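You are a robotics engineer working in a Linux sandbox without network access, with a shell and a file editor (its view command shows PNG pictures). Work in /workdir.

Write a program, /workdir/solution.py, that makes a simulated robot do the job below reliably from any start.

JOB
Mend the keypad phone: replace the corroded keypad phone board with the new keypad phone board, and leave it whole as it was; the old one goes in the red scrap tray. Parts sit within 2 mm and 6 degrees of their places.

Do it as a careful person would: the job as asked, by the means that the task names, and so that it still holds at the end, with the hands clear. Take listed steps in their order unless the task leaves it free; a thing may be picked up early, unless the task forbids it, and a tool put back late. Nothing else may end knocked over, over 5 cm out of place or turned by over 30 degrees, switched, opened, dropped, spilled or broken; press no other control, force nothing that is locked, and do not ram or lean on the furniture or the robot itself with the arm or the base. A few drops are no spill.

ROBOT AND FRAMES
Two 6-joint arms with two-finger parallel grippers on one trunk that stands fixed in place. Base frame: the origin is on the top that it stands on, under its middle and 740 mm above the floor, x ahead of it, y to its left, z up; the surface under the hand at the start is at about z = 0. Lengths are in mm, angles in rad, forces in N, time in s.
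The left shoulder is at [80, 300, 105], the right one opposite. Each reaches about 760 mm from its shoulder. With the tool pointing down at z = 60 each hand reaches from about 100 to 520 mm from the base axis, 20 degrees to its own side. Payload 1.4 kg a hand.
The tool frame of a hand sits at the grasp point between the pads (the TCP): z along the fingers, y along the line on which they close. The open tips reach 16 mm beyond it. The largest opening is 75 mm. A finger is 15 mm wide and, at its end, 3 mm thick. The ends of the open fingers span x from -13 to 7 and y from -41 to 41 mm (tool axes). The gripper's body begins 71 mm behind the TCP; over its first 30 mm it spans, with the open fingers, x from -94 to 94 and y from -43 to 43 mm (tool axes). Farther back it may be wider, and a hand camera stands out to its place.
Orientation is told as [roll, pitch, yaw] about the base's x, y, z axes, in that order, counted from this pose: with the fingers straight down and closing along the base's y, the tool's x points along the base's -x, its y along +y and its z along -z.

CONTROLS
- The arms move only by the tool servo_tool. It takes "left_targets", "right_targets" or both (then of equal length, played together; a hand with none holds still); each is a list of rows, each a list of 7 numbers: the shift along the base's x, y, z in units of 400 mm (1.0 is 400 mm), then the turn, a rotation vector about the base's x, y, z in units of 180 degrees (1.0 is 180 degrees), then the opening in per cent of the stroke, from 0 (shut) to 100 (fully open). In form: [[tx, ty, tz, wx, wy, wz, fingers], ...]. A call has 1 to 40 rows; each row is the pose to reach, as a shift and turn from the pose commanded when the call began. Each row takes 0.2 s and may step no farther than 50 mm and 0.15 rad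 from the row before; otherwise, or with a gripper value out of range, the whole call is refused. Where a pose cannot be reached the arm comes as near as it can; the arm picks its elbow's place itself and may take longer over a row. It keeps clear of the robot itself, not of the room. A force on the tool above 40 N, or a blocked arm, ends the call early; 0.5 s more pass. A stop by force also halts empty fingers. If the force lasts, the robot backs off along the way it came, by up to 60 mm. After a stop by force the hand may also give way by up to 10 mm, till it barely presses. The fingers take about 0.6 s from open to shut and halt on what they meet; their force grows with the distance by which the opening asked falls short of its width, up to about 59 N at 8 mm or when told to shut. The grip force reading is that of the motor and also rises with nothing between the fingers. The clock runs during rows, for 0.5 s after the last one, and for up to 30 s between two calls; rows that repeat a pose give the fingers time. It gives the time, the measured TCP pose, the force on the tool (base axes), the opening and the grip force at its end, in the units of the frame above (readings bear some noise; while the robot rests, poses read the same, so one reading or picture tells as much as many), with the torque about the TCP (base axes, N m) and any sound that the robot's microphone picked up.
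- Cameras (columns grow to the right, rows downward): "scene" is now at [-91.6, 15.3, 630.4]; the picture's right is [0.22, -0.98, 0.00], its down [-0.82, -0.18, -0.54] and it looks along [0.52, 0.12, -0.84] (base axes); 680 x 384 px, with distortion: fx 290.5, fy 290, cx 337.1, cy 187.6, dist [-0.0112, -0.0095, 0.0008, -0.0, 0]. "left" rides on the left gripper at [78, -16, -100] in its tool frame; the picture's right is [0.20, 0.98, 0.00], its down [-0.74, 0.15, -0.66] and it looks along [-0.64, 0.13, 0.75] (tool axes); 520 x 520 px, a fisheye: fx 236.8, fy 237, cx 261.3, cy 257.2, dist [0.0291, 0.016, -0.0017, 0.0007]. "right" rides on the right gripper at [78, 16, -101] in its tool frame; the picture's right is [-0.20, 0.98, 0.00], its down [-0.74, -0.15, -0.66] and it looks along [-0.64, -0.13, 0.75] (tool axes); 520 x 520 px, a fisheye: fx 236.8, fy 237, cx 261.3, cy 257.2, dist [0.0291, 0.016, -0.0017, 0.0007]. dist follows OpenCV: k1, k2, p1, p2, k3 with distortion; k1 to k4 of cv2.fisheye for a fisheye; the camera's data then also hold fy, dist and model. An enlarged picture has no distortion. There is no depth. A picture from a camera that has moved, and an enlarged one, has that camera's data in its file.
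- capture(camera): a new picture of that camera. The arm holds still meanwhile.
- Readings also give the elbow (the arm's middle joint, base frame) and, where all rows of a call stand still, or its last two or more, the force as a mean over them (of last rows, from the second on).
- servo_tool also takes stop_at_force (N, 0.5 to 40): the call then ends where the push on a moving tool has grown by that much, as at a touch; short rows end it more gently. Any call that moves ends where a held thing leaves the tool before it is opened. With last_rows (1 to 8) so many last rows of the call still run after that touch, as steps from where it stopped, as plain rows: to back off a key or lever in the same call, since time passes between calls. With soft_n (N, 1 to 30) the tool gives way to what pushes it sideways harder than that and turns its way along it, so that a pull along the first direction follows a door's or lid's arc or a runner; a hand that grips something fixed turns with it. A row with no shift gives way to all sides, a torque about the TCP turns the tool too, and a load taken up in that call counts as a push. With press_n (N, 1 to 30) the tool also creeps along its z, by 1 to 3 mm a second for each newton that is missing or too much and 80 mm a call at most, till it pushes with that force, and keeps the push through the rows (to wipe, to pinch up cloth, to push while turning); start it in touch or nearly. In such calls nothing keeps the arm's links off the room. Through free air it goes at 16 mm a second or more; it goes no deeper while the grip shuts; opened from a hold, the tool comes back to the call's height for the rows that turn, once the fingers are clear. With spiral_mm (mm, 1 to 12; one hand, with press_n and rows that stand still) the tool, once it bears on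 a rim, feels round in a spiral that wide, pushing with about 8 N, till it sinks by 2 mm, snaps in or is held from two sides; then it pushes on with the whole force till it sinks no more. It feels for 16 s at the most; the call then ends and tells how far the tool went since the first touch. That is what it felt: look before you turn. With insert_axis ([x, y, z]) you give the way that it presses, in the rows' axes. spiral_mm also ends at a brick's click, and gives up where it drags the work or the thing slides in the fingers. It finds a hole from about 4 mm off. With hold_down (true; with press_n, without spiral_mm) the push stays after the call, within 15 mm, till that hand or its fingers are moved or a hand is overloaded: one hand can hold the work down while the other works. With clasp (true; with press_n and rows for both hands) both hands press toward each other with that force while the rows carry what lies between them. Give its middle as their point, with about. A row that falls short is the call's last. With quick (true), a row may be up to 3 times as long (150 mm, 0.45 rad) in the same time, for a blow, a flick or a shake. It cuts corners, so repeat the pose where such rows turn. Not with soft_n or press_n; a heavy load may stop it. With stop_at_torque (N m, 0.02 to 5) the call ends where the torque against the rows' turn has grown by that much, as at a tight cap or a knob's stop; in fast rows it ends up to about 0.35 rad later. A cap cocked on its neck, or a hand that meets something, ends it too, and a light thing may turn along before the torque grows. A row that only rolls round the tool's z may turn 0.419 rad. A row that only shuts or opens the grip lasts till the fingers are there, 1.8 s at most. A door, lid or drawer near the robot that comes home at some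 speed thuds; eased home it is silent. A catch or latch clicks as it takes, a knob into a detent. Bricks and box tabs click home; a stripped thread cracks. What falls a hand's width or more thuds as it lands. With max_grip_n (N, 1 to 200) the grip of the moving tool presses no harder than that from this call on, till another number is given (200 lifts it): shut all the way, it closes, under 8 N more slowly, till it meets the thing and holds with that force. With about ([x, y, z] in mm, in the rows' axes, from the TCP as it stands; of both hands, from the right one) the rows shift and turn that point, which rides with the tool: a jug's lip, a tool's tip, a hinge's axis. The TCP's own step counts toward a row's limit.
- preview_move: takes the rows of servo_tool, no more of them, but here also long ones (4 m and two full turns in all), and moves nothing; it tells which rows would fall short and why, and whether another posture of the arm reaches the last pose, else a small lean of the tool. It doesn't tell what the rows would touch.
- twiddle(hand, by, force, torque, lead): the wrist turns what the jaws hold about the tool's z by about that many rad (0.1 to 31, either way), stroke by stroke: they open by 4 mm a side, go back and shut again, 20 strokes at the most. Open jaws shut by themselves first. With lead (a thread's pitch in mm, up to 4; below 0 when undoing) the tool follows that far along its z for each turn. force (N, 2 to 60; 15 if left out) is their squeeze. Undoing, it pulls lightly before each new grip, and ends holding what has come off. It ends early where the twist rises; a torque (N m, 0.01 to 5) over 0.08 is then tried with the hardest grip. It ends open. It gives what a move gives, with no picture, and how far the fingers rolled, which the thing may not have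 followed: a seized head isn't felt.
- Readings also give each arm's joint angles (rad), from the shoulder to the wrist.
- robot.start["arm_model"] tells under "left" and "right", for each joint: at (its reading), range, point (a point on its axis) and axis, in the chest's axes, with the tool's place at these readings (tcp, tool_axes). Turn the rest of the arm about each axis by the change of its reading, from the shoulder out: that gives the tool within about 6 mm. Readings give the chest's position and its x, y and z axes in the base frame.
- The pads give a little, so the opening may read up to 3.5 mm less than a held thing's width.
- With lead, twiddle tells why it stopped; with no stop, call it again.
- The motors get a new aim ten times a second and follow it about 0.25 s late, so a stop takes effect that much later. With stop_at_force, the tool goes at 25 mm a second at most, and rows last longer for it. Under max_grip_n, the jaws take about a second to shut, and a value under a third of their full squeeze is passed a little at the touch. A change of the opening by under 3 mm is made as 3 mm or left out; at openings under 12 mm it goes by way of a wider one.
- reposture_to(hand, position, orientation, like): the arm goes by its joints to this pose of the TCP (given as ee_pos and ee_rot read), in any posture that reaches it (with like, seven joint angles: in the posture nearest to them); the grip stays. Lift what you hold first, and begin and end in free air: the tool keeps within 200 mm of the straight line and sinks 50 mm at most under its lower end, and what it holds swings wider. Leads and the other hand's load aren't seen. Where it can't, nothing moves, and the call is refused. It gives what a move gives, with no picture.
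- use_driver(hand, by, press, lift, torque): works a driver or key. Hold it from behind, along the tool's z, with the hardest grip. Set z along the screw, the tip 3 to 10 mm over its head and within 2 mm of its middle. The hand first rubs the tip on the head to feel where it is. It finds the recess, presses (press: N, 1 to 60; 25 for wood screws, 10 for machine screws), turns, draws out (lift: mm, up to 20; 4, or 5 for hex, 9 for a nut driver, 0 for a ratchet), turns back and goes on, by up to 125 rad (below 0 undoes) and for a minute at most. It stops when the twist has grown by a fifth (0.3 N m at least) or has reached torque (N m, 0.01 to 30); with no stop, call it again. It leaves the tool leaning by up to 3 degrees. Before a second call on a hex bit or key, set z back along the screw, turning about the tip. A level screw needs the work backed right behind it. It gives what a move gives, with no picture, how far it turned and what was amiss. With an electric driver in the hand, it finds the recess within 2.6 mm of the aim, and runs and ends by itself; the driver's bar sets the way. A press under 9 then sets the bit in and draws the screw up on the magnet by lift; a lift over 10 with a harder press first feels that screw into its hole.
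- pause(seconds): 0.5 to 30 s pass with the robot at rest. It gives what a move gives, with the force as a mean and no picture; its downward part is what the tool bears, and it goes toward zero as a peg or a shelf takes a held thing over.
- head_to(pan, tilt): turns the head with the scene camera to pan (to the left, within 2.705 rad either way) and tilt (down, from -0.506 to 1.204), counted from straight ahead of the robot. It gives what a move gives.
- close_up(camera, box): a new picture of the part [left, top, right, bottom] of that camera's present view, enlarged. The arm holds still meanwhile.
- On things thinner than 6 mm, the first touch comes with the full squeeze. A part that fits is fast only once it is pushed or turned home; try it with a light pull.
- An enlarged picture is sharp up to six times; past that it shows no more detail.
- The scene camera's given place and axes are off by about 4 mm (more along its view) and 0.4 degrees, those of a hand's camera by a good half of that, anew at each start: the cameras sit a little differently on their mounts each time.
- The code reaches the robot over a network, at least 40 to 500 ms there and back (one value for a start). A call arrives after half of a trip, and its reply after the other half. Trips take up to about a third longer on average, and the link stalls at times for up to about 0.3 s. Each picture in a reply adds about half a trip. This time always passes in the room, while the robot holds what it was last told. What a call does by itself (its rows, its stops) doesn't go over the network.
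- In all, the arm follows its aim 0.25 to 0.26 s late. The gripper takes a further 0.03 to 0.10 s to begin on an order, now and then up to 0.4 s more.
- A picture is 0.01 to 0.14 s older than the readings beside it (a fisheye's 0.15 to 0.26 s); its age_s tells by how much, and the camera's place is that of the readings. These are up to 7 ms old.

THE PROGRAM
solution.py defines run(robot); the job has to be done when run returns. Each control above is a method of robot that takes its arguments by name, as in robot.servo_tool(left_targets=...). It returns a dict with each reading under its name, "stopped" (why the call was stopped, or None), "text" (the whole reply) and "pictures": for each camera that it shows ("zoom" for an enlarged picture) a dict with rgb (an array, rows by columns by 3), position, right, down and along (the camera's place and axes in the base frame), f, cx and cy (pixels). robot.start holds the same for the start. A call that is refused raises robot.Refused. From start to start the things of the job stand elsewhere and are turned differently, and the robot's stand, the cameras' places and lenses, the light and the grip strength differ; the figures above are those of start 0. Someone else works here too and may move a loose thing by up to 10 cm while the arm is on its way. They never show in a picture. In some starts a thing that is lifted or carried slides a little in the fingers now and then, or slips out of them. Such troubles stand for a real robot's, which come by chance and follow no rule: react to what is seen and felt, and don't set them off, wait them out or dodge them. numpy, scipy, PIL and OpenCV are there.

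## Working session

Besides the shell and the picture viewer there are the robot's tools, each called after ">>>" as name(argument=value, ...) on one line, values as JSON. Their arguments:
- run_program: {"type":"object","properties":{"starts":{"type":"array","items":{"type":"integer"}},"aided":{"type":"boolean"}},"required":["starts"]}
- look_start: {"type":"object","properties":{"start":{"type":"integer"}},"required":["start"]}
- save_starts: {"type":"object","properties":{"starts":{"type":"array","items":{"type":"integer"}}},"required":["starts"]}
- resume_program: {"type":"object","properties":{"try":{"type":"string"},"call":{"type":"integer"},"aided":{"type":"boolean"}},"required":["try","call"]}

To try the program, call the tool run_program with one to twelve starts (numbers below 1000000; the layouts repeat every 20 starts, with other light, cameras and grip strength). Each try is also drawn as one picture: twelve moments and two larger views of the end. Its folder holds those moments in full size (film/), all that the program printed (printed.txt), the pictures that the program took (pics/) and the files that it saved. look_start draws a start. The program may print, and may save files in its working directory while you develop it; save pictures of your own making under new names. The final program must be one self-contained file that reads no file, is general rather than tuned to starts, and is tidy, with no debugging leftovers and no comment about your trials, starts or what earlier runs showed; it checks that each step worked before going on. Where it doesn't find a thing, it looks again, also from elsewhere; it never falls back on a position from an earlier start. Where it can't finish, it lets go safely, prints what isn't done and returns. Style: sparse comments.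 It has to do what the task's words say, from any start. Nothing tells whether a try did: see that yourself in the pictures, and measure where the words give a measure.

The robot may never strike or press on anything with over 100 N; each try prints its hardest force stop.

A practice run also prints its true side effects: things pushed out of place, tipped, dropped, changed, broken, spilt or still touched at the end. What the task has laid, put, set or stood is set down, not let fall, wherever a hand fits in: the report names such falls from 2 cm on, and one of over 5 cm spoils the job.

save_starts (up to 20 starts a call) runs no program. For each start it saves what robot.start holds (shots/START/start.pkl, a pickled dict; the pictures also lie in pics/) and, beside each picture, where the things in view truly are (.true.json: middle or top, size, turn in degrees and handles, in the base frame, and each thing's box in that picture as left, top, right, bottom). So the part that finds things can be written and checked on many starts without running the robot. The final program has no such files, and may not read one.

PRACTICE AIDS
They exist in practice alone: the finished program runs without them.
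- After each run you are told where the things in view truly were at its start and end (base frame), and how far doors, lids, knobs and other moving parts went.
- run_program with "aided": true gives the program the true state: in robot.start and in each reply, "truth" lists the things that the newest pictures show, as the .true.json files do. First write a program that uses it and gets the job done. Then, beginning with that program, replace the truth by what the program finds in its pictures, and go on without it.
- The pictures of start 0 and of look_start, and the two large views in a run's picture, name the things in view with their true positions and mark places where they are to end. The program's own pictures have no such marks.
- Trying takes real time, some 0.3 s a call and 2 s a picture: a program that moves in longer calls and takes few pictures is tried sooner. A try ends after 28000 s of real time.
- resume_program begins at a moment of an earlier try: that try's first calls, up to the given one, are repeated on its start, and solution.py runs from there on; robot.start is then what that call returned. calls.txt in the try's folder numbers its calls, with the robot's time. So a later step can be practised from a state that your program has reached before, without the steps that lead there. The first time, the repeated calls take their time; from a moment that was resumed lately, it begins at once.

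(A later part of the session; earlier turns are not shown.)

```bash
cd /workdir && cut -c1-185 runs/035_start202/trace.txt | awk -F'[][ ]' '($2>=185 && $2<=262)' | grep -v "> " ; echo; cut -c1-185 runs/035_start201/trace.txt | awk -F'[][ ]' '($2>=148 && $2<=160 || $2>=220 && $2<=240)' | grep -v "> "; python3 dev/see.py 3 1 035_202:202,230,232 035_201:158,231
```

```text
[190 454s]   m l ['corro'] 0.90/276 tip [-0.5   0.41 20.37] [ 0.2 -4.1  0.2]   f [ 1.  -0.8 -0.8] op 51.6
[192 459s]   raise (16,) [ 1.53 -2.19  2.67] [ 0.2  0.2 -1.1]
[193 459s]   m l ['corro'] 0.93/238 tip [-0.71 -0.15 20.41] [-0.2 -4.   0.2]   inhand [ 0.71  0.14  0.19  0.24 -0.04 -0.14] f [ 0.2  0.2 -1.1] op 42.4
[194 462s]   travel l [334. -36.  68.] miss [ 1.1 -0.8 -2.8] [ 0.2 -0.1  0.3] calls 1
[195 462s]   glance left scrap tray True [ 336.3  -103.26    1.4 ] 0 [0.67, 0.75, 0.76, 0.82, 0.81, 0.74, 0.67, 0.6, 0.54]
[196 462s]   m l ['scrap'] 0.92/113 tip [-1.72 64.76 49.37] [-0.1 -5.6 -2.1]   f [-1.1  2.  -1.3] op 42.4
[197 466s] STOPPED stopped in row 5 (left hand): the held thing left the tool; the commanded pose is now the measured one
[197 466s] ! scrap_old_board a move of the left arm was cut short
[201 472s]   travel l [332. -99.  81.] miss [ 0.2 -1.3  3.3] [-0.2 -0.4  0. ] calls 2
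[202 472s]   glance left corroded board True [ 334.72 -101.96  -11.3 ] 0 [0.63, 0.7, 0.79, 0.78, 0.76, 0.71, 0.66, 0.62, 0.57]
[203 472s]   m l ['corro'] 0.98/301 0.69/212 tip [-1.92 -0.35 76.26] [-6.2 -9.7  1.2]   f [ 1.5 -1.2  0.9] op 55.8
[204 472s]   m l ['scrap', 'corro'] 0.94/150 0.98/301 tip [-3.94  1.21 61.62] [-6.4 -9.2  0.5]  rel [ -2.3    1.47 -14.74  -0.16   0.31  -0.67]  f [ 1.5 -1.2  0.9] op 55.8
[205 481s]   travel l [326. 342.  84.] miss [1.6 0.3 1.4] [-0.1  0.1 -0.1] calls 1
[206 481s]   glance left new board True [324.47 332.75  -5.67] 0 [0.63, 0.66, 0.78, 0.89, 0.91, 0.9, 0.86, 0.8, 0.75]
[207 481s]   m l ['new b'] 0.95/293 0.72/223 tip [-2.63  7.82 77.41] [ 0.4 -6.  -1.8]   f [ 0.9 -0.5  0.2] op 55.8
[209 489s]   m l ['new b'] 0.97/300 tip [-1.38  1.15 36.91] [ 0.1 -3.9  0.1]   f [-0.4  0.4  0.2] op 51.8
[211 493s]   m l ['new b'] 0.99/305 tip [-0.06 -0.87 27.19] [-0.  -4.1 -0.3]   f [ 0.4 -1.2  0. ] op 51.8
[217 512s]   m l ['new b'] 0.98/301 tip [-0.33 -0.4  21.34] [-0.1 -3.9  0.2]   f [ 2.1 -0.3  0. ] op 51.8
[221 524s]   m l ['new b'] 0.98/303 tip [-0.06 -0.32 20.7 ] [-0.1 -4.   0. ]   f [-0.1 -0.1 -0.1] op 51.8
[223 529s]   raise (16,) [2.43 0.62 3.49] [ 0.5  0.3 -1.9]
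[224 529s]   m l ['new b'] 0.97/249 tip [ 0.02 -0.11 20.97] [-0.1 -4.  -0.2]   inhand [-0.03  0.11 -0.37  0.08  0.    0.18] f [ 0.5  0.3 -1.9] op 42.5
[225 534s] STOPPED stopped in row 12 (left hand): the held thing left the tool; the commanded pose is now the measured one
[225 534s] ! find phone clamp a move of the left arm was cut short
[225 534s] ! find_clamp a move of the left arm was cut short
[225 534s] ! fit_new_board a move of the left arm was cut short
[229 541s]   travel l [416. 157.  87.] miss [-0.3  0.1 -1.3] [0.2 0.1 0.1] calls 2
[230 541s]   glance left new board True [412.93 158.9  -11.19] -25 [0.77, 0.88, 0.94, 0.93, 0.9, 0.86, 0.8, 0.75, 0.69]
[231 541s]   m l ['new b'] 0.89/274 0.89/275 0.67/206 tip [ 1.46 -3.2  89.03] [ 1.4 -6.   2. ]   f [ 1.4 -0.8 -0.2] op 56.2
[234 554s]   m l ['new b'] 0.94/290 tip [-2.29 -0.56 36.42] [-0.  -3.9 -0.1]   f [ 0.3 -0.2 -0.4] op 52.2
[240 573s]   m l ['new b'] 0.94/291 tip [-1.41 -0.59 35.93] [-0.5 -3.9 -0.2]   f [ 3.7 -0.3  6.5] op 52.2
[246 592s]   m l ['new b'] 0.95/292 tip [-1.35 -0.73 36.04] [ 0.1 -3.9  0. ]   f [ 0.4  0.8 11.5] op 52.1
[252 612s]   m l ['new b'] 0.94/291 tip [-1.23 -0.84 35.87] [-0.1 -3.8  0.1]   f [ 0.8  0.1 10.1] op 52.1
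[258 631s]   m l ['new b'] 0.93/285 tip [-0.91 -0.95 35.95] [-0.3 -4.2 -0.3]   f [ 1.  -0.5 10.3] op 52.2
[258 631s] ! grasp new board the fingers find no room beside the new board
[258 631s] ! fetch new board the fingers find no room beside the new board
[258 631s] ! fit_new_board the fingers find no room beside the new board
[261 638s]   travel l [414. 159.  82.] miss [-0.   0.5  0.1] [ 0.2 -0.1  0.5] calls 1
[262 638s]   glance left new board True [413.29 159.2  -18.79] -25 [0.67, 0.73, 0.85, 0.95, 0.94, 0.9, 0.86, 0.82, 0.75]

[152 309s]   m l ['phone', 'new b'] 0.96/248 1.00/527 tip [ 1.46 -0.85 27.04] [-0.2 -0.1 -0.1]  rel [ 1.25 -0.63  5.68 -0.06 -0.13 -0.17]  inhand [-0.21  0.22 -0.76  0.13 -0.05 -0.06] f
[153 312s] STOPPED stopped in row 7 (left hand): the held thing left the tool; the commanded pose is now the measured one
[153 312s] ! line_up 6 0.9 a move of the left arm was cut short
[153 312s] ! fit_new_board a move of the left arm was cut short
[157 319s]   travel l [318.  24.  94.] miss [-0.2  0.1 -5. ] [0.6 0.5 0.1] calls 2
[158 319s]   glance left new board True [321.02  22.48  -1.3 ] 25 [0.63, 0.64, 0.71, 0.84, 0.92, 0.93, 0.91, 0.88, 0.81]
[159 319s]   m l ['new b'] 0.94/288 0.70/216 tip [-2.6  -2.37 72.15] [ 2.3 -3.  -0.4]   f [-1.6  1.1 -1. ] op 56.0
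[221 472s]   raise (16,) [ 0.01 -0.2  -1.13] [ 0.1  0.1 -0.9]
[222 472s]   m l ['back '] 0.94/144 tip [ 0.32 -0.02 23.99] [0.5 0.4 0.1]   inhand [-0.31  0.01  0.   -0.5  -0.43 -0.14] f [ 0.1  0.1 -0.9] op 46.5
[223 474s]   travel l [288.  90.  71.] miss [ 0.5 -0.8 -3.7] [0.1 0.5 0.1] calls 1
[224 474s]   glance left phone clamp True [317.18  27.46   4.51] 25 [0.64, 0.75, 0.92, 0.96, 0.88, 0.65, 0.48, 0.37, 0.3]
[225 474s]   m l ['phone'] 0.95/515 tip [ 0.65 67.07 53.18] [2.5 1.6 0. ]   f [-0.4  1.8 -0.9] op 46.5
[225 474s]   lean 0 floor 4.7
[226 477s] STOPPED stopped in row 6 (left hand): the held thing left the tool; the commanded pose is now the measured one
[226 477s] ! carry_to_clamp a move of the left arm was cut short
[226 477s] ! close_phone a move of the left arm was cut short
[230 480s] ! measure left phone clamp back of the phone the back of the phone is not where it was
[231 487s]   raise (8,) [ 8.45 -8.04  5.41] [-0.9 -0.1 -0.7]
[233 487s] ! measure left phone clamp back of the phone the back of the phone is not where it was
[235 498s]   travel l [317.  25.  88.] miss [ 0.3 -0.1 -3. ] [0.1 0.3 0.1] calls 2
[236 498s]   glance left back of the phone True [310.92  36.97  14.64] 20 [0.48, 0.51, 0.57, 0.65, 0.79, 0.86, 0.86, 0.82, 0.74]
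[237 498s]   m l ['back '] 0.78/494 0.78/494 0.52/112 0.54/116 0.47/100 0.48/103 0.71/468 0.71/469 0.51/110 0.57/121 0.47/101 0.47/100 0.98/195 0.84/165 tip [  0.44 -11.63  65.39] [-9.9
[240 507s]   m l ['back '] 1.00/214 tip [-0.59 -1.73 47.38] [ 0.2  0.1 -0.2]   f [ 0.  -0.1  0. ] op 56.3
none 202
none 230
none 232
none 158
none 231Traceback (most recent call last):
  File "/workdir/dev/see.py", line 24, in <module>
    tile(ims,int(sys.argv[1]))
    ~~~~^^^^^^^^^^^^^^^^^^^^^^
  File "<string>", line 11, in tile
ValueError: max() iterable argument is empty
```

```bash
cd /workdir; ls; wc -l src/*; ls runs | tail -20; cat dev/mk.sh
```

```text
__pycache__
dev
old
pics
runs
shots
solution.py
src
start0
  138 src/a_geom.py
  173 src/b_vision.py
  189 src/c_hand.py
   90 src/d_things.py
  571 src/e_job.py
 1161 total
031_start119
032_start10
032_start114
032_start13
032_start7
033_start10
033_start114
033_start4
033_start7
034_start0
034_start3
034_start7
035_start114
035_start117
035_start200
035_start201
035_start202
035_start204
035_start207
035_start215
cat src/a_geom.py src/b_vision.py src/c_hand.py src/d_things.py src/e_job.py > solution.py
for f in "$@"; do cat dev/$f.py >> solution.py; done
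python3 -m py_compile solution.py
```

```bash
cd /workdir; cat src/a_geom* src/b_vision*
```

```text
import copy
import math
from collections import namedtuple
from contextlib import suppress

import cv2
import numpy as np
from scipy.optimize import least_squares
from scipy.spatial import ConvexHull
from scipy.spatial.transform import Rotation

inv = np.linalg.inv
norm = np.linalg.norm
DOWN = np.diag([-1.0, 1.0, -1.0])


class Trouble(Exception):
    """A step can't be completed."""


class Setback(Trouble):
    """A thing has slipped or moved, or a move went wrong; the step can be tried again."""


class Stop(Setback):
    """An arm has met a force or a limit."""


# ---------------------------------------------------------------- geometry

def rot(vector):
    return Rotation.from_rotvec(vector).as_matrix()


def rotvec(matrix):
    return Rotation.from_matrix(matrix[:3, :3]).as_rotvec()


def pose(position=(0, 0, 0), axes=np.eye(3)):
    T = np.eye(4)
    T[:3, :3], T[:3, 3] = axes, position
    return T


def flat(x, y, z, yaw=0.0):
    return pose((x, y, z), rot((0, 0, yaw)))


def twist(x):
    return pose(x[:3], rot(x[3:]))


def gap(goal, now):
    """Shift and turn, in the common frame, that lead from one pose to another."""
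    return np.r_[goal[:3, 3] - now[:3, 3], rotvec(goal[:3, :3] @ now[:3, :3].T)]


def moved(T, step):
    return pose(T[:3, 3] + step[:3], rot(step[3:]) @ T[:3, :3])


def lifted(T, height):
    return pose(T[:3, 3] + (0, 0, height), T[:3, :3])


def apply(T, points):
    return np.asarray(points, float) @ T[:3, :3].T + T[:3, 3]


def yaw_of(T):
    return math.atan2(-T[0, 1], T[1, 1])


def tilt_of(T):
    return math.degrees(math.acos(min(1.0, T[2, 2])))


def wrap(angle):
    return (angle + math.pi) % (2 * math.pi) - math.pi


def box(x0, x1, y0, y1, z0, z1):
    return np.array([(x, y, z) for x in (x0, x1) for y in (y0, y1) for z in (z0, z1)], float)


def rectangle(x0, x1, y0, y1, z, corner=0.0):
    c = corner
    return [((x, y0 + c, z), (x, y1 - c, z)) for x in (x0, x1)] + \
           [((x0 + c, y, z), (x1 - c, y, z)) for y in (y0, y1)]


def slab(x0, x1, y0, y1, z0, z1, corner=0.0):
    """A thin block's outline: the lower edge of each side that is in view, else the upper."""
    outward = np.array([(-1, 0, 0), (1, 0, 0), (0, -1, 0), (0, 1, 0)])
    return [(*edge, sign * normal) for z, sign in ((z0, 1), (z1, -1))
            for edge, normal in zip(rectangle(x0, x1, y0, y1, z, corner), outward)]


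def circle(x, y, z, radius, sides=12):
    p = [(x + radius * math.cos(a), y + radius * math.sin(a), z)
         for a in np.linspace(0, 2 * math.pi, sides + 1)]
    return list(zip(p, p[1:]))


def faces_of(solid):
    return np.unique(np.round(ConvexHull(solid).equations, 6), axis=0)


def hidden(points, eye, solids, skin=0.12):
    """Which points lie behind one of the convex solids (given by their faces)."""
    out = np.zeros(len(points), bool)
    for faces in solids:
        depth = points @ faces[:, :3].T + faces[:, 3] + skin
        slope = (eye - points) @ faces[:, :3].T
        slope[slope == 0] = 1e-12
        t = -depth / slope
        enter = np.where(slope < 0, t, 0).max(1).clip(0, None)
        out |= enter < np.where(slope > 0, t, 1).min(1).clip(None, 1)
    return out


class Shape:
    """Sample points on a thing's edges, and the solids that may hide them."""

    def __init__(self, edges, solids=(), spacing=1.5):
        samples = []
        for a, b, *facing in edges:
            a, b = np.array(a, float), np.array(b, float)
            n = max(1, int(norm(b - a) / spacing))
            samples += [(a + (b - a) * (k + 1) / (n + 1), (b - a) / norm(b - a),
                         facing[0] if facing else np.zeros(3)) for k in range(n)]
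        self.points, self.along, self.facing = map(np.array, zip(*samples))
        self.solids = list(solids)
        self.faces = [faces_of(s) for s in solids]

    def visible(self, eye, others):
        turned_away = ((eye - self.points) * self.facing).sum(1) < 0
        return ~(turned_away | hidden(self.points, eye, self.faces + list(others)))

# ---------------------------------------------------------------- pictures

def tones_of(rgb, seen):
    """How much each pixel has of each colour of the job, with the pale mat taken as grey."""
    high = rgb.max(-1)
    pale = seen & (high - rgb.min(-1) < 0.25 * high) & (high > 50)
    grey = np.median(rgb[pale & (high >= np.median(high[pale]))], axis=0) if pale.any() else 160
    r, g, b = np.moveaxis(rgb / grey, -1, 0)
    high, low = np.maximum.reduce([r, g, b]), np.minimum.reduce([r, g, b])
    tones = dict(orange=np.minimum(r - g, 2.5 * (g - b)) / (r + 0.08) * 6 - 0.7,
                 gold=np.minimum(g - b, 1.5 * (r - b)) / (g + 0.08) * 5 - 1.0,
                 green=np.minimum(g - r, 3 * (g - b) + 0.03) / (g + 0.08) * 8 - 0.3,
                 blue=(b - np.maximum(r, g)) / (b + 0.08) * 8 - 1.3,
                 red=np.minimum(r - g, r - b - 2 * (g - b)) / (r + 0.08) * 5 - 0.8,
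                 mat=np.minimum(3.2 - 20 * (high - low) / (high + 0.08), 10 * g - 4.5))
    return {name: (tone.clip(0, 1) * seen).astype(np.float32) for name, tone in tones.items()}


class Shot:
    """A picture with its lens, and a mask of what is known to be in the way."""

    def __init__(self, picture):
        self.rgb = cv2.GaussianBlur(picture['rgb'].astype(np.float32), (0, 0), 0.7)
        self.f = float(picture['f'])
        self.centre = np.array([picture['cx'], picture['cy']], float) - 0.4
        self.fisheye = picture['dist'] if picture.get('model') == 'fisheye' else None
        self.size = np.array(self.rgb.shape[1::-1])
        self.blocked = np.zeros(self.rgb.shape[:2], np.uint8)
        fine = self.rgb[::3, 2:] - self.rgb[::3, :-2]
        self.grain = max(0.6, float(np.median(norm(fine, axis=2))))

    def project(self, points):
        if self.fisheye is None:
            return self.f * points[..., :2] / np.maximum(points[..., 2:], 1.0) + self.centre
        radius = norm(points[..., :2], axis=-1, keepdims=True) + 1e-9
        angle = np.arctan2(radius, points[..., 2:])
        angle = angle * np.polyval([*self.fisheye[::-1], 1], np.minimum(angle, 1.5) ** 2)
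        return self.f * angle * points[..., :2] / radius + self.centre

    def block(self, solid, margin=1.0):
        """Marks what a convex solid, given in the camera's frame, covers."""
        outline = cv2.convexHull(self.project(solid).clip(-5000, 5000).round().astype(np.int32))
        width = max(1, round(2 * margin * self.f / solid[:, 2].mean()))
        cv2.fillConvexPoly(self.blocked, outline, 1)
        cv2.polylines(self.blocked, [outline], True, 1, width)

    def reduced(self, tone):
        """The same view with only one colour left, so that only its outline makes edges."""
        shot = copy.copy(self)
        layer = cv2.GaussianBlur(tones_of(self.rgb, np.ones(self.blocked.shape, bool))[tone], (0, 0), 0.7)
        shot.rgb = np.dstack([60 * layer] * 3)
        return shot

    def sees(self, uv):
        inside = ((uv > 3) & (uv < self.size - 4)).all(-1)
        cell = uv.clip(0, self.size - 1).astype(int)
        return inside & (self.blocked[cell[..., 1], cell[..., 0]] == 0)

    def colours(self, uv):
        uv = uv.astype(np.float32)
        return cv2.remap(self.rgb, uv[..., 0], uv[..., 1], cv2.INTER_LINEAR,
                         borderMode=cv2.BORDER_REPLICATE)

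    def edges_near(self, points, along, reach):
        """For each model point the colour steps along its normal, within reach (mm)."""
        uv = self.project(points)
        tangent = self.project(points + 0.1 * along) - uv
        tangent /= norm(tangent, axis=1, keepdims=True) + 1e-9
        normal = tangent[:, ::-1] * (-1, 1)
        width = max(3.0, reach * self.f / np.median(points[:, 2]))
        s = np.arange(-math.ceil(width) - 1, math.ceil(width) + 1.1, 0.5)
        line = uv[:, None] + s[:, None] * normal[:, None]
        profile = sum(self.colours(line + k * tangent[:, None]) for k in (-2, -1, 0, 1, 2)) / 5
        step = norm(profile[:, 3:] - profile[:, :-3], axis=2)
        before, here, after = step[:, :-2], step[:, 1:-1], step[:, 2:]
        offset = s[2:-3] + 0.25 + 0.25 * (before - after) / np.minimum(before - 2 * here + after, -1e-6)
        peak = (here > before) & (here >= after) & (here > 1.5 * self.grain + 1.0)
        strength = peak * here / (here + 4 * self.grain + 4) * (here / (step.max(1)[:, None] + 1e-6)) ** 0.7
        best = np.argsort(-strength, axis=1)[:, :5]
        return uv, normal, np.take_along_axis(offset, best, 1), np.take_along_axis(strength, best, 1)


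# A pose in the camera's frame, and the share and number of edge points that confirm it.
Fit = namedtuple('Fit', 'T share count')


def fit_shape(shot, shape, T, reach, slack=(10, 10, 10, 0.2, 0.2, 0.2), others=()):
    """Refines a shape's pose on the picture's edges; slack is its freedom in its own axes."""
    start, slack = T, np.array(slack, float)
    for width in (reach, reach / 2, 0.6) if reach > 1.5 else (reach, 0.6):
        seen = shape.visible(inv(T)[:3, 3], others) & shot.sees(shot.project(apply(T, shape.points)))
        if seen.sum() < 20:
            return Fit(T, 0.0, 0)
        points = shape.points[seen]
        uv, normal, offset, strength = shot.edges_near(
            apply(T, points), shape.along[seen] @ T[:3, :3].T, width)
        for sigma in np.geomspace(0.7 * width, max(0.12, 0.15 * width), 7):
            q = apply(T, points)
            scale = shot.f / q[:, 2:]
            miss = (((shot.project(q) - uv) * normal).sum(1)[:, None] - offset) / scale
            blur = np.maximum(sigma, 0.7 / scale)
            score = strength * np.exp(-0.5 * (miss / blur) ** 2)
            pick = np.arange(len(q)), score.argmax(1)
            miss, score = miss[pick], score[pick]
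            pull = np.c_[normal, -(normal * q[:, :2]).sum(1) / q[:, 2]] @ T[:3, :3]
            J = np.c_[pull, np.cross(points, pull)]
            weighted = J.T * score / (score + 0.15) / blur[:, 0] ** 2
            away = inv(start) @ T
            gradient = weighted @ miss + np.r_[away[:3, 3], rotvec(away)] / slack ** 2
            T = T @ twist(-np.linalg.solve(weighted @ J + np.diag(slack ** -2), gradient))
    good = (score > 0.05) & (abs(miss) < np.maximum(0.25, 1.0 / scale[:, 0]))
    return Fit(T, good.mean(), int(good.sum()))


def search_shape(shot, shape, T, doubt, tries=40, enough=0.9, **options):
    """Fits from many starts, scattered by doubt (sideways, depth, tilt, turn), and keeps the best."""
    random, centre = np.random.default_rng(0), T
    best = fit_shape(shot, shape, T, 0.6, **options)
    middle = pose(shape.points.mean(0))
    ray = apply(T, middle[:3, 3]) / norm(apply(T, middle[:3, 3]))
    for k in range(tries):
        x = random.normal(size=6) * np.repeat(doubt, (2, 1, 2, 1)) * min(1.0, k / 4)
        start = pose(ray * x[2]) @ centre @ middle @ twist(x * (1, 1, 0, 1, 1, 1)) @ inv(middle)
        fit = fit_shape(shot, shape, start, 3.0 if k % 3 else 1.6, **options)
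        fit = fit_shape(shot, shape, fit.T, 1.2, **options)
        if fit.count > best.count:
            best = fit
        if k >= 7 and best.share >= enough:
            break
        centre = best.T if k % 2 else T
    return best


class TopView:
    """A picture redrawn as a map of one level plane, sorted into the colours of the job."""
    CELL = 2.0

    def __init__(self, shot, camera, middle, half, level):
        self.corner = np.subtract(middle, half)
        x, y = np.meshgrid(*(c + np.arange(4 * h // self.CELL) * self.CELL / 2 - self.CELL / 4
                             for c, h in zip(self.corner, half)))
        uv = shot.project(apply(inv(camera), np.stack([x, y, np.full_like(x, level)], -1)))
        self.tones = {name: cv2.resize(tone, None, fx=0.5, fy=0.5, interpolation=cv2.INTER_AREA)
                      for name, tone in tones_of(shot.colours(uv), shot.sees(uv)).items()}

    def stamp(self, rectangles, yaw, radius):
        """A kernel that averages over the rectangles, turned by yaw."""
        n = math.ceil(radius / self.CELL)
        x, y = np.meshgrid(*[np.arange(-n, n + 1) * self.CELL] * 2)
        u, v = x * math.cos(yaw) + y * math.sin(yaw), y * math.cos(yaw) - x * math.sin(yaw)
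        kernel = sum((np.minimum(u - x0, x1 - u) / self.CELL + 0.5).clip(0, 1) *
                     (np.minimum(v - y0, y1 - v) / self.CELL + 0.5).clip(0, 1)
                     for x0, x1, y0, y1 in rectangles)
        return (kernel / kernel.sum()).astype(np.float32)

    def score(self, pattern, yaw, radius):
        kernels = {}
        for tone, weight, rectangles in pattern:
            kernels[tone] = kernels.get(tone, 0) + weight * self.stamp(rectangles, yaw, radius)
        return sum(cv2.filter2D(self.tones[tone], -1, kernel, borderType=cv2.BORDER_REPLICATE)
                   for tone, kernel in kernels.items())

    def matches(self, pattern, yaws, radius, count=3):
        """The best separate places of a colour pattern, as (score, x, y, yaw)."""
        scores = np.array([self.score(pattern, yaw, radius) for yaw in yaws])
        best, found = scores.max(0), []
        for _ in range(count):
            _, score, _, cell = cv2.minMaxLoc(best)
            found.append((score, *(self.corner + self.CELL * np.array(cell)),
                          yaws[scores[:, cell[1], cell[0]].argmax()]))
            cv2.circle(best, cell, round(40 / self.CELL), -1, -1)
        return found
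```

```bash
cd /workdir; cat src/c_hand* src/d_things*
```

```text
# ---------------------------------------------------------------- the arm

TIP = 16.0
STIFFNESS = np.array([80, 80, 80, 10, 10, 10.0])
EVEN = np.array([1, 1, 1, 80, 80, 80])


def camera_pose(picture):
    u, _, vt = np.linalg.svd(np.c_[picture['right'], picture['down'], picture['along']])
    return pose(picture['position'], u @ vt)


def finger_outline(opening):
    edges = []
    for side in (-1, 1):
        for a, b in (((4.5, 0, 14.34), (-4.5, 0, 14.34)), ((-6.83, 0, 12.84), (-18.08, 0, 0.34)),
                     ((5.46, 3.01, 12.84), (5.65, 5.09, 0.34)), ((5.46, 0.2, 14.34), (5.46, 2.2, 14.34))):
            edges.append([(x, side * (opening / 2 - 0.22 + y), z) for x, y, z in (a, b)])
    return Shape(edges, spacing=0.5)


def finger_solids(opening):
    corners = np.array([(x, y, 14.4) for x in (5.5, -5.5) for y in (-0.2, 2.8)] +
                       [(x, y, -40) for x in (8, -55) for y in (-0.2, 20)])
    return [(corners + (0, opening / 2, 0)) * (1, side, 1) for side in (-1, 1)]


class Hand:
    """One arm: read is where its motors say the tool is, aim is where it was last sent."""

    def __init__(self, robot, side, pair):
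        self.robot, self.side, self.pair = robot, side, pair
        self.seen, self.snaps = {}, 0
        self.note(robot.start)
        self.aim, self.grip, self.adrift = self.read.copy(), 75.0, False
        self.sag, self.slope = np.zeros(6), np.eye(3)
        self.model = robot.start['arm_model'][side]
        picture = robot.start['pictures'][side]
        self.mount = inv(self.read) @ camera_pose(picture)
        self.lens = (np.array([[picture['f'], 0, picture['cx']], [0, picture['fy'], picture['cy']], [0, 0, 1]]),
                     np.array(picture['dist'], float))

    def note(self, reply):
        def value(name):
            return reply.get(f'{self.side}_{name}')
        self.read = pose(value('ee_pos'), Rotation.from_euler('xyz', value('ee_rot')).as_matrix() @ DOWN)
        self.opening, self.joints = value('opening'), np.array(value('joint angles'))
        self.force = np.array(value('wrist_force'))
        self.snaps += 'snap' in str(reply.get('heard'))

    def play(self, poses, grips=None, **options):
        grips = grips or [self.grip] * len(poses)
        for first in range(0, len(poses), 40):
            part = list(zip(poses, grips))[first:first + 40]
            rows = [[*map(float, gap(T, self.aim) / np.repeat([400, math.pi], 3)),
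                     float(np.clip(grip / 0.75, 0, 100))] for T, grip in part]
            reply = self.robot.servo_tool(**{self.side + '_targets': rows}, **options)
            self.aim, self.grip = part[-1]
            for hand in self.pair:
                hand.note(reply)
            if reply.get('stopped') or 'out of reach' in reply['text']:
                for hand in self.pair:
                    hand.lose_aim()
                raise Stop(f'a move of the {self.side} arm was cut short')

    def lose_aim(self):
        """After a stop the aim can only be guessed, until the hand is in free air again."""
        self.aim, self.adrift = self.bent(self.read, -self.force), True

    def path(self, goal, pace=25.0, start=None):
        start = self.aim if start is None else start
        step = gap(goal, start)
        n = max(1, math.ceil(norm(step[:3]) / pace), math.ceil(norm(step[3:]) / 0.1))
        return [moved(start, step * (k + 1) / n) for k in range(n)]

    def go(self, goal, pace=25.0):
        self.play(self.path(goal, pace) + [goal])

    def at_least(self, T, level):
        rise = level - apply(T, (0, 0, TIP))[2]
        return self.leaning(lifted(T, rise)) if rise > 1 else T

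    def travel(self, goal, level):
        """Goes to the goal with the fingertips no lower than level on the way."""
        if self.adrift:
            self.go(self.at_least(self.aim, level), pace=6)
            self.aim, self.sag, self.adrift = self.read, np.zeros(6), False
        up, over = (self.at_least(T, level) for T in (self.aim, goal))
        self.play(self.path(up, 12) + self.path(over, start=up) + self.path(goal, 12, over) + [goal])
        for _ in range(3):
            if max(abs(gap(goal, self.read)) * EVEN) < 15:
                return
            self.play([goal] * 4)
        self.lose_aim()
        raise Setback(f'the {self.side} hand has not arrived')

    def jaws(self, opening, rest=3, **options):
        self.play([self.aim] * rest, [opening] * rest, **options)

    def kinematics(self, joints):
        """The tool's pose (but for a fixed offset) and the Jacobian at these joint angles."""
        T, hinges = pose((0, 0, 105)), []
        for axis, point, at, now in zip(*(self.model[k] for k in ('axis', 'point', 'at')), joints):
            if norm(axis) > 0:
                axis = np.array(axis) / norm(axis)
                hinges.append((T[:3, :3] @ axis, apply(T, point)))
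                R = rot(axis * (now - at))
                T = T @ pose(point - R @ point, R)
        T = T @ pose(self.model['tcp'], np.transpose(self.model['tool_axes']))
        return T, np.array([np.r_[np.cross(axis, T[:3, 3] - point), axis] for axis, point in hinges]).T

    def reaches(self, goal, margin=0.04):
        joints = self.joints.copy()
        for _ in range(25):
            T, J = self.kinematics(joints)
            miss = gap(goal, T)
            if max(abs(miss) * EVEN) < 0.2:
                low, high = np.transpose(self.model['range'])
                return np.minimum(joints - low, high - joints)[high > low].min() > margin
            step = np.linalg.lstsq(J, miss, rcond=None)[0]
            joints += np.insert(step * min(1, 0.3 / abs(step).max()), 2, 0)
        return False

    def leaning(self, goal, axis=None):
        """The goal, with the tool leaned outward about its tips as far as the reach needs."""
        tips = apply(goal, (0, 0, TIP))
        across = np.cross(tips - self.model['point'][0], (0, 0, 1))
        across /= norm(across)
        axis = across if axis is None else axis * np.sign(axis @ across)
        spare = pose(4 * np.cross((0, 0, 1), across) + (0, 0, 4))
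        for angle in np.radians(np.arange(0, 66, 2)):
            T = pose(tips, rot(axis * angle) @ goal[:3, :3]) @ pose((0, 0, -TIP))
            if self.reaches(spare @ T):
                return T
        return goal

    def bent(self, aim, force, point=(0, 0, TIP)):
        """The aim at which the soft joints exert this force at a point of the tool."""
        T, J = self.kinematics(self.joints)
        torque = J.T @ np.r_[force, np.cross(T[:3, :3] @ point, force)] / 1000
        return moved(aim, gap(self.kinematics(self.joints + np.insert(torque / STIFFNESS, 2, 0))[0], T))

    def shake(self, goal, size=1.0, n=14):
        """A fading swing of all joints, which takes the friction out of where they stop."""
        swing = self.kinematics(self.joints)[1] @ np.array([7, 8, 8, 10, 10, 10]) * 1e-3 * size
        return [moved(goal, swing * (1 - k / n) * (-1) ** k) for k in range(n)] + [goal]

    def settle(self, goal, within=0.5, tries=5):
        """Brings the reading to the goal, making up for sag and friction."""
        sag = self.sag
        for k in range(tries):
            aim = moved(goal, sag)
            self.play(self.path(aim)[:-1] + self.shake(aim))
            miss = gap(goal, self.read)
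            sag = ((sag + miss * (0.9 if k == 0 else 0.5)) * EVEN).clip(-12, 12) / EVEN
            if max(abs(miss) * EVEN) < within:
                self.sag = sag
                return

    def in_camera(self, T):
        return inv(self.read @ self.mount) @ T

    def shoot(self, points):
        """An enlarged picture of these points, given in the camera's frame."""
        uv = points[:, :2] / points[:, 2:]
        middle, half = (uv.max(0) + uv.min(0)) / 2, np.ptp(uv, axis=0).max() / 2

        def excess(b):
            c = cv2.fisheye.undistortPoints(np.array([[b[:2], b[2:], b[[0, 3]], b[[2, 1]]]]), *self.lens)[0]
            return np.r_[c.min(0) - middle + half, c.max(0) - middle - half]

        at = cv2.fisheye.distortPoints(middle[None, None], *self.lens)[0, 0]
        window = least_squares(excess, np.r_[at - 10, at + 10]).x.clip(0, 519)
        shot = Shot(self.robot.close_up(camera=self.side, box=window.tolist())['pictures']['zoom'])
        for finger in finger_solids(self.opening):
            shot.block(apply(inv(self.mount), finger))
        return shot

    def calibrate(self):
        """Finds the camera's true place on the gripper from the open fingers' outline."""
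        shot = self.shoot(apply(inv(self.mount), box(-12, 12, -48, 48, -4, 18)))
        shot.blocked[:] = 0
        fit = search_shape(shot, finger_outline(self.opening), inv(self.mount), (2.5, 3, 0, 0),
                           tries=80, enough=0.93, slack=(5, 5, 5, 0.002, 0.002, 0.002))
        if fit.share > 0.85:
            self.mount = inv(fit.T)
        return fit.share > 0.85


# ---------------------------------------------------------------- the things
# Phone parts are described as they sit in the clamp: x runs from the label to the lens,
# and z counts from the table, with the mat's top at MAT.

MAT, PLATE, SEAT, GUIDES = 4.0, 18.0, 22.2, 31.0


class Thing:
    """Edges and colour pattern of a thing, and the box that it fills."""

    def __init__(self, name, shape, pattern, size, bottom, top, outline=None):
        self.name, self.shape, self.pattern, self.outline = name, shape, pattern, outline
        self.half, self.bottom, self.top = np.array(size) / 2, bottom, top

    def body(self, margin=0.0):
        x, y = self.half + margin
        return box(-x, x, -y, y, self.bottom, self.top)

    def locate(self, shot, T, rough, others):
        """The best fit about a pose in the camera's frame; rough also tries a part end for end."""
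        shot = shot.reduced(self.outline) if self.outline else shot
        best = search_shape(shot, self.shape, T, (1.2, 2, 0.02, 0.015), 25, others=others)

        def rival(start, doubt, tries):
            fit = search_shape(shot, self.shape, start, doubt, tries, others=others)
            return fit if fit.count > 1.03 * best.count else best

        if best.share < (0.9 if rough else 0.85):
            best = rival(T, (4, 8, 0.06, 0.06), 150 if rough or best.share < 0.75 else 40)
        if rough and isinstance(self, Part):
            best = rival(best.T @ flat(0, 0, 0, math.pi), (2, 4, 0.04, 0.03), 50)
        return best


class Part(Thing):
    """A thing that is gripped across its width, with the fingertips at height bite."""

    def __init__(self, name, shape, pattern, size, top, bite, force):
        super().__init__(name, shape, pattern, size, SEAT, top)
        self.width, self.bite, self.force = size[1], bite, force


def ring(x, y, rim=8):
    return [(-x - rim, -x, -y, y), (x, x + rim, -y, y),
            (-x - rim, x + rim, -y - rim, -y), (-x - rim, x + rim, y, y + rim)]


def patch(tone, x, y):
    """A rectangle of one colour that ends at its border."""
    return [(tone, 1, [(-x, x, -y, y)]), (tone, -1, ring(x, y))]


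def make_clamp():
    edges = rectangle(-75, 75, -50, 50, 17.83, 8) + rectangle(-71.53, -66.52, -30.03, 30.03, PLATE)
    solids, tops = [box(-74, 74, -49, 49, MAT, 17.9)], []
    profile = [(7.03, PLATE), (7.03, GUIDES), (2.47, GUIDES), (0, 28), (0, PLATE)]
    for mirror in ((1, 1, 1), (1, -1, 1), (-1, 1, 1), (-1, -1, 1)):
        end = np.array([[(54.33 + d, y, z) for d, z in profile] for y in (10.78, 30.84)]) * mirror
        side = np.array([[(x, 23.8 + d, z) for d, z in profile] for x in (41.3, 54.36)]) * mirror
        for a, b in (end, side):
            edges += [(a[i], b[i]) for i in range(3)] + [(a[i - 1], a[i]) for i in range(4)]
            edges.append((b[1], b[2]))
            solids.append(np.r_[a, b])
            low, high = solids[-1].min(0), solids[-1].max(0)
            tops.append((low[0], high[0], low[1], high[1]))
        edges += [(end[1, 0], end[1, 1]), (end[1, 0], end[1, 4])]
    pattern = [('orange', 1.5, tops), ('orange', -1.5, [(-75, 75, -50, 50)])]
    return Thing('phone clamp', Shape(edges, solids), pattern, (150, 100), MAT, 28.0)


def make_board(name):
    strip = (-46, -40, -12.7, 12.7)
    edges = slab(-50, 50, -21.5, 21.5, SEAT, 23.4, 2.5) + rectangle(*strip, 23.4)
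    edges += slab(-23.2, -9.2, -8, 8, 23.4, 24.4, 1) + slab(18, 40, -13, 13, 23.4, 25.6, 1)
    pattern = patch('green', 50, 21.5) + [('gold', 0.3, [strip])]
    return Part(name, Shape(edges), pattern, (100, 43), 23.4, bite=SEAT - 1.6, force=25)


def make_back():
    edges = rectangle(-54, 54, -23.5, 23.5, 32.97, 4) + circle(42, 0, 33.1, 4.46)
    edges += [((x, -7, 33.2), (x, 7, 33.2)) for x in (17.75, 28.03)]
    return Part('back of the phone', Shape(edges), patch('blue', 54, 23.5), (108, 47), 33.0,
                bite=SEAT + 1.8, force=55)


def make_tray():
    shape = Shape(slab(-70, 70, -45, 45, 21, 23.3, 9), spacing=2.0)
    return Thing('scrap tray', shape, patch('red', 70, 45), (140, 90), MAT, 24.0, outline='red')
```

```bash
cd /workdir; sed -n 1,300p src/e_job.py
```

```text
# ---------------------------------------------------------------- the job

BENCH_MIDDLE, BENCH_HALF = (330, 100), (220, 460)
PARK = {'left': pose((340, 400, 110), DOWN), 'right': pose((300, -400, 150), DOWN)}
EMPTY_HEIGHT, CARRY_HEIGHT = 68.0, 49.0
GRIPS = [(0, 0, 0), (0, 0, 1.3), (-30, 0, 1.0), (30, 0, 1.0)]


def levelled(T):
    return flat(*T[:3, 3], yaw_of(T))


def offset(T):
    """How far a pose is from the origin: sideways, upward, and in degrees."""
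    middle = apply(T, (0, 0, SEAT))
    return norm(middle[:2]), middle[2] - SEAT, math.degrees(norm(rotvec(T)))


class Repair:
    def __init__(self, robot):
        self.robot, self.hands = robot, []
        self.hands += [Hand(robot, side, self.hands) for side in ('left', 'right')]
        self.left, self.right = self.hands
        self.clamp, self.back, self.tray = make_clamp(), make_back(), make_tray()
        self.old, self.new = make_board('corroded board'), make_board('new board')
        self.mapped, self.shift = {}, np.zeros(3)
        self.held, self.in_hand = None, None
        self.floor, self.lean = 0.0, 0.0
        self.stack, self.braced = self.back.top, False
        self.pulls, self.misses = 0, 0

    def tool(self, z):
        """The left tool over a part's middle, with its fingertips at height z."""
        return pose((0, 0, z), rot((0, -self.lean, 0)) @ DOWN) @ pose((0, 0, -TIP))

    # ---- finding things

    def overview(self):
        picture = self.robot.capture(camera='scene')['pictures']['scene']
        low, high = np.subtract(BENCH_MIDDLE, BENCH_HALF), np.add(BENCH_MIDDLE, BENCH_HALF)
        shot, camera = Shot(picture), camera_pose(picture)
        uv = shot.project(apply(inv(camera), box(low[0], high[0], low[1], high[1], 0, 30)))
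        window = np.r_[uv.min(0).clip(0, None), np.minimum(uv.max(0), shot.size - 1)]
        picture = self.robot.close_up(camera='scene', box=window.tolist())['pictures']['zoom']
        return Shot(picture), camera_pose(picture)

    def sight(self, thing, shot, camera, plane, half, levels=(0,)):
        """A thing's pose by its colours, at one of some levels over a plane, or None."""
        yaws = np.radians(np.arange(-180, 180, 5) if thing in (self.old, self.new) else np.arange(-90, 90, 5))
        twin = self.left.seen.get({self.old: self.new, self.new: self.old}.get(thing))
        best, found = 0.45, None
        for z in levels:
            view = TopView(shot, inv(plane) @ camera, (0, 0), half, z + thing.top)
            for score, x, y, yaw in view.matches(thing.pattern, yaws, norm(thing.half) + 12):
                T, score = plane @ flat(x, y, z, yaw), score - 0.003 * abs(z)
                if score > best and (twin is None or norm(twin[:2, 3] - T[:2, 3]) > 40):
                    best, found = score, T
        return found

    def survey(self, *things):
        """Looks for things with the head's camera; tells whether all were found."""
        shot, camera = self.overview()
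        found = 0
        for thing in things:
            z = MAT + 5 - thing.bottom if isinstance(thing, Part) else 0.0
            T = self.sight(thing, shot, camera, flat(*BENCH_MIDDLE, z), BENCH_HALF)
            if T is not None:
                self.mapped[thing], self.left.seen[thing] = T, pose(self.shift) @ T
                found += 1
        return found == len(things)

    def glance(self, hand, thing, around):
        """Looks for a thing in the hand camera's wide view, around a pose."""
        shot = Shot(self.robot.capture(camera=hand.side)['pictures'][hand.side])
        if self.held and hand is self.left:
            shot.block(apply(inv(hand.mount) @ self.in_hand, self.held.body(4)))
        T = self.sight(thing, shot, hand.read @ hand.mount, pose(around[:3, 3], hand.slope), (180, 180),
                       levels=range(-18, 31, 6))
        if T is not None:
            hand.seen[thing] = T
        return T is not None

    def measure(self, hand, *things, rough=False):
        """Fits things in one enlarged picture, from where they were last seen."""
        held = self.held if hand is self.left else None
        if held:
            self.check_grip()
            hand.seen[held] = hand.read @ self.in_hand
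        bodies = {thing: apply(hand.in_camera(hand.seen[thing]), thing.body(14 if rough else 3)) for thing in things}
        shot = hand.shoot(np.vstack(list(bodies.values())))
        for thing in sorted(things, key=lambda thing: thing is not held):
            before, in_front = hand.seen[thing], []
            if thing is self.clamp:
                in_front.append(box(-53.8, 53.8, -23.3, 23.3, PLATE, self.stack))
            if held and thing is not held:
                in_front.append(apply(inv(before) @ hand.seen[held], held.body(1.5)))
            hints = hand.in_camera(before), rough, [faces_of(solid) for solid in in_front]
            fit = thing.locate(shot, *hints)
            if fit.share < 0.92 and isinstance(thing, Part) and len(things) > 1:
                fit = max(fit, thing.locate(hand.shoot(bodies[thing]), *hints), key=lambda fit: fit.share)
            T = hand.read @ hand.mount @ fit.T
            expected = not rough and max(map(abs, offset(inv(before) @ T))) < 4
            tipped = not isinstance(thing, Part) and tilt_of(pose(axes=hand.slope.T) @ T) > 10
            if fit.share < (0.62 if expected else 0.76) or fit.count < 60 or tipped:
                raise Setback(f'the {thing.name} is not where it was')
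            hand.seen[thing] = T
            if thing is held:
                self.in_hand = hand.mount @ fit.T
            if thing is self.clamp:
                hand.slope = T[:3, :3] @ rot((0, 0, -yaw_of(T)))

    def move_to(self, goal):
        """Takes the left hand across the bench; what it holds stays low."""
        sag = self.left.sag[2]
        self.left.travel(lifted(goal, sag), self.floor + sag + (CARRY_HEIGHT if self.held else EMPTY_HEIGHT))
        self.check_grip()

    def hover(self, T, shift=(0, 0, 0)):
        height = self.floor + (CARRY_HEIGHT if self.held else EMPTY_HEIGHT)
        yaw = float(np.clip(wrap(yaw_of(T)), -1.0, 1.0))
        over = flat(*T[:2, 3], height, yaw) @ flat(*shift[:2], 0, shift[2])
        self.move_to(self.left.leaning(over @ self.tool(0)))

    def search(self, thing):
        """Looks all over the bench: from the head, then with the arm aside, then with the hand's camera."""
        if self.survey(thing):
            return
        self.hover(PARK['left'])
        if self.survey(thing):
            return
        for y in (420, 240, 60, -100):
            T = flat(320, y, self.floor + MAT - thing.bottom)
            self.hover(T)
            if self.glance(self.left, thing, T):
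                return
        raise Trouble(f'the {thing.name} is nowhere to be seen')

    def find(self, thing):
        """Brings the left hand over a thing, wherever it has got to, and measures it."""
        hand = self.left
        shifts = [(0, 0, 0), (0, 0, 0), (15, 20, 0.3), (15, -20, -0.3), (-20, 0, 0)]
        lost = thing not in hand.seen
        for attempt, shift in enumerate(2 * shifts):
            if lost or attempt == len(shifts):
                self.search(thing)
            before = hand.seen[thing]
            self.hover(before, np.add(shift, (0, 70 if self.held else 0, 0)))
            lost = not self.glance(hand, thing, before)
            if not lost and norm(hand.seen[thing][:2, 3] - before[:2, 3]) < 35:
                try:
                    return self.measure(hand, thing, rough=True)
                except Setback:
                    self.check_grip()
        raise Trouble(f'the {thing.name} cannot be made out')

    def find_clamp(self):
        """Also takes the table's height from the clamp, and the lean that reaches all of it."""
        self.find(self.clamp)
        clamp = self.left.seen[self.clamp]
        self.floor = clamp[2, 3]
        shift = clamp[:3, 3] - self.mapped.get(self.clamp, pose())[:3, 3]
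        if norm(shift) < 35 and not self.shift.any():
            self.shift = shift
            for thing in self.mapped.keys() - {self.clamp}:
                self.left.seen[thing] = pose(shift) @ self.mapped[thing]
        if not self.held:
            for self.lean in np.radians([0, 4, 8, 12, 16]):
                if self.left.reaches(clamp @ self.tool(80), margin=0.12):
                    break

    def free_spot(self):
        """A clear place on the mat, near the clamp but off the ways that the boards take."""
        view, seen = TopView(*self.overview(), BENCH_MIDDLE, BENCH_HALF, MAT), self.left.seen
        clamp, options = seen[self.clamp], []
        free = cv2.medianBlur((view.tones['mat'] > 0.5).astype(np.uint8), 5)
        off_way = np.ones_like(free)

        def cells(points):
            return ((points[:, :2] - self.shift[:2] - view.corner) / view.CELL).astype(np.int32)

        for thing in seen.keys() - {self.held}:
            cv2.fillConvexPoly(free, cv2.convexHull(cells(apply(seen[thing], thing.body()))), 0)
            cv2.polylines(off_way, [cells(np.array([clamp[:3, 3], seen[thing][:3, 3]]))], False, 0)
        room = cv2.distanceTransform(np.pad(free, 1), cv2.DIST_L2, 5)[1:-1, 1:-1] * view.CELL
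        off_way = cv2.distanceTransform(off_way, cv2.DIST_L2, 5) * view.CELL
        for yaw in (-0.6, -0.3, 0.0, 0.3, 0.6):
            footprint = view.stamp([(-54, 54, -24, 24), (-15, 35, -40, 40)], yaw, 70) > 0
            clearance = cv2.erode(room, footprint.astype(np.uint8))
            for j, i in np.argwhere(clearance[::4, ::4] > 10) * 4:
                place = view.corner + view.CELL * np.array([i, j]) + self.shift[:2]
                merit = 10 * min(clearance[j, i], 32) + 3 * min(off_way[j, i], 110) - 30 * abs(yaw)
                options.append((norm(place - clamp[:2, 3]) - merit, *place, yaw))
        for _, x, y, yaw in sorted(options):
            T = pose((x, y, self.floor), clamp[:3, :3] @ rot((0, 0, yaw - yaw_of(clamp))))
            if (norm(T[:2, 3] - self.left.model['point'][0][:2]) > 200
                    and self.left.reaches(T @ self.tool(EMPTY_HEIGHT), 0.1)):
                return lifted(T, MAT - SEAT)
        raise Trouble('there is no room on the mat')

    # ---- handling parts

    def check_grip(self):
        if self.held and abs(self.left.opening - self.held.width + 0.5) > 4:
            part, self.held = self.held, None
            self.left.seen[part] = levelled(self.left.read @ self.in_hand)
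            self.left.seen[part][2, 3] = self.floor + MAT + 6 - SEAT
            raise Setback(f'the {part.name} slipped out of the fingers')

    def grasp(self, part, *nearby, shift=(0, 0, 0)):
        hand = self.left
        hand.grip = part.width + 9
        for z, within in ((part.top + 14, 1.5), (part.top + 4, 0.8), *[(part.bite, 0.5)] * 3):
            hand.settle(hand.seen[part] @ pose(shift) @ self.tool(z), within)
            self.measure(hand, part, *nearby)
            miss = gap(hand.seen[part] @ pose(shift) @ self.tool(part.bite), hand.read)
            if abs(miss[2]) < 0.6 and max(abs(miss) * EVEN) < 1.5:
                break
        if apply(inv(hand.seen[part]) @ hand.read, (0, 0, TIP))[2] > part.top + 1:
            raise Setback(f'the fingers find no room beside the {part.name}')
        hand.jaws(0, rest=8, max_grip_n=part.force)
        self.held, self.in_hand = part, inv(hand.read) @ hand.seen[part]
        self.check_grip()

    def raise_by(self, height, pace=3):
        self.left.go(lifted(self.left.aim, height), pace)
        self.check_grip()

    def take(self, part):
        """Lifts a part; after a miss it tries a shallower grip, then one at either end."""
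        self.misses += 1
        self.grasp(part, shift=GRIPS[(self.misses - 1) % len(GRIPS)])
        self.raise_by(16)
        self.measure(self.left, part)
        self.misses = 0

    def fetch(self, part):
        """Makes sure that the left hand holds the part, and knows how."""
        if self.held is part:
            self.measure(self.left, part)
        else:
            self.find(part)
            self.take(part)

    def fetch_by_middle(self, part):
        self.fetch(part)
        if abs(apply(inv(self.in_hand), (0, 0, TIP))[0]) > 10:
            self.lay_aside(part)
            raise Setback(f'the {part.name} was held too far from its middle')

    def release(self, room=9):
        part, self.held = self.held, None
        self.left.seen[part] = self.left.read @ self.in_hand
        self.left.jaws(part.width + room, rest=5)
        self.left.go(self.left.aim @ pose((0, 0, -28)), pace=5)

    def set_down(self, goal, room=9):
        """Lowers the held part toward a pose of the tool until it bears, and lets it go."""
        hand = self.left
        hand.settle(lifted(goal, 14), 2.0)
        lag = hand.read[2, 3] - hand.aim[2, 3]
        for _ in range(10):
            self.raise_by(-4, pace=2)
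            if hand.read[2, 3] - hand.aim[2, 3] > lag + 5:
                break
        self.release(room)

    def place_of(self, part):
        """A part's pose relative to its place in the clamp, as last seen."""
        return inv(self.left.seen[self.clamp]) @ self.left.seen[part]

    def is_home(self, part, slack=1.0):
        aside, above, degrees = offset(self.place_of(part))
        return max(aside, abs(above), degrees / 1.5) < slack

    def over_place(self, height, sideways=0.0):
        """The tool's pose that holds the part at this height over its place."""
        return self.left.seen[self.clamp] @ flat(0, sideways, height) @ inv(self.in_hand)

    def line_up(self, height, within):
        for _ in range(4):
            self.left.settle(self.over_place(height), within)
            self.measure(self.left, self.clamp, self.held)
            aside, above, degrees = offset(flat(0, 0, -height) @ self.place_of(self.held))
            if max(aside, abs(above) / 2, degrees) < within:
                return

    def carry_to_clamp(self):
        self.move_to(self.over_place(CARRY_HEIGHT - SEAT))
        self.measure(self.left, self.clamp, self.held)

    def press(self, touch, force):
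        """Presses straight down from a pose that just touches, and eases off again."""
        hand = self.left
        with suppress(Stop):
            hand.go(hand.bent(touch, (0, 0, -force)), pace=8)
        hand.go(touch, pace=10)

    def seat_back(self):
```

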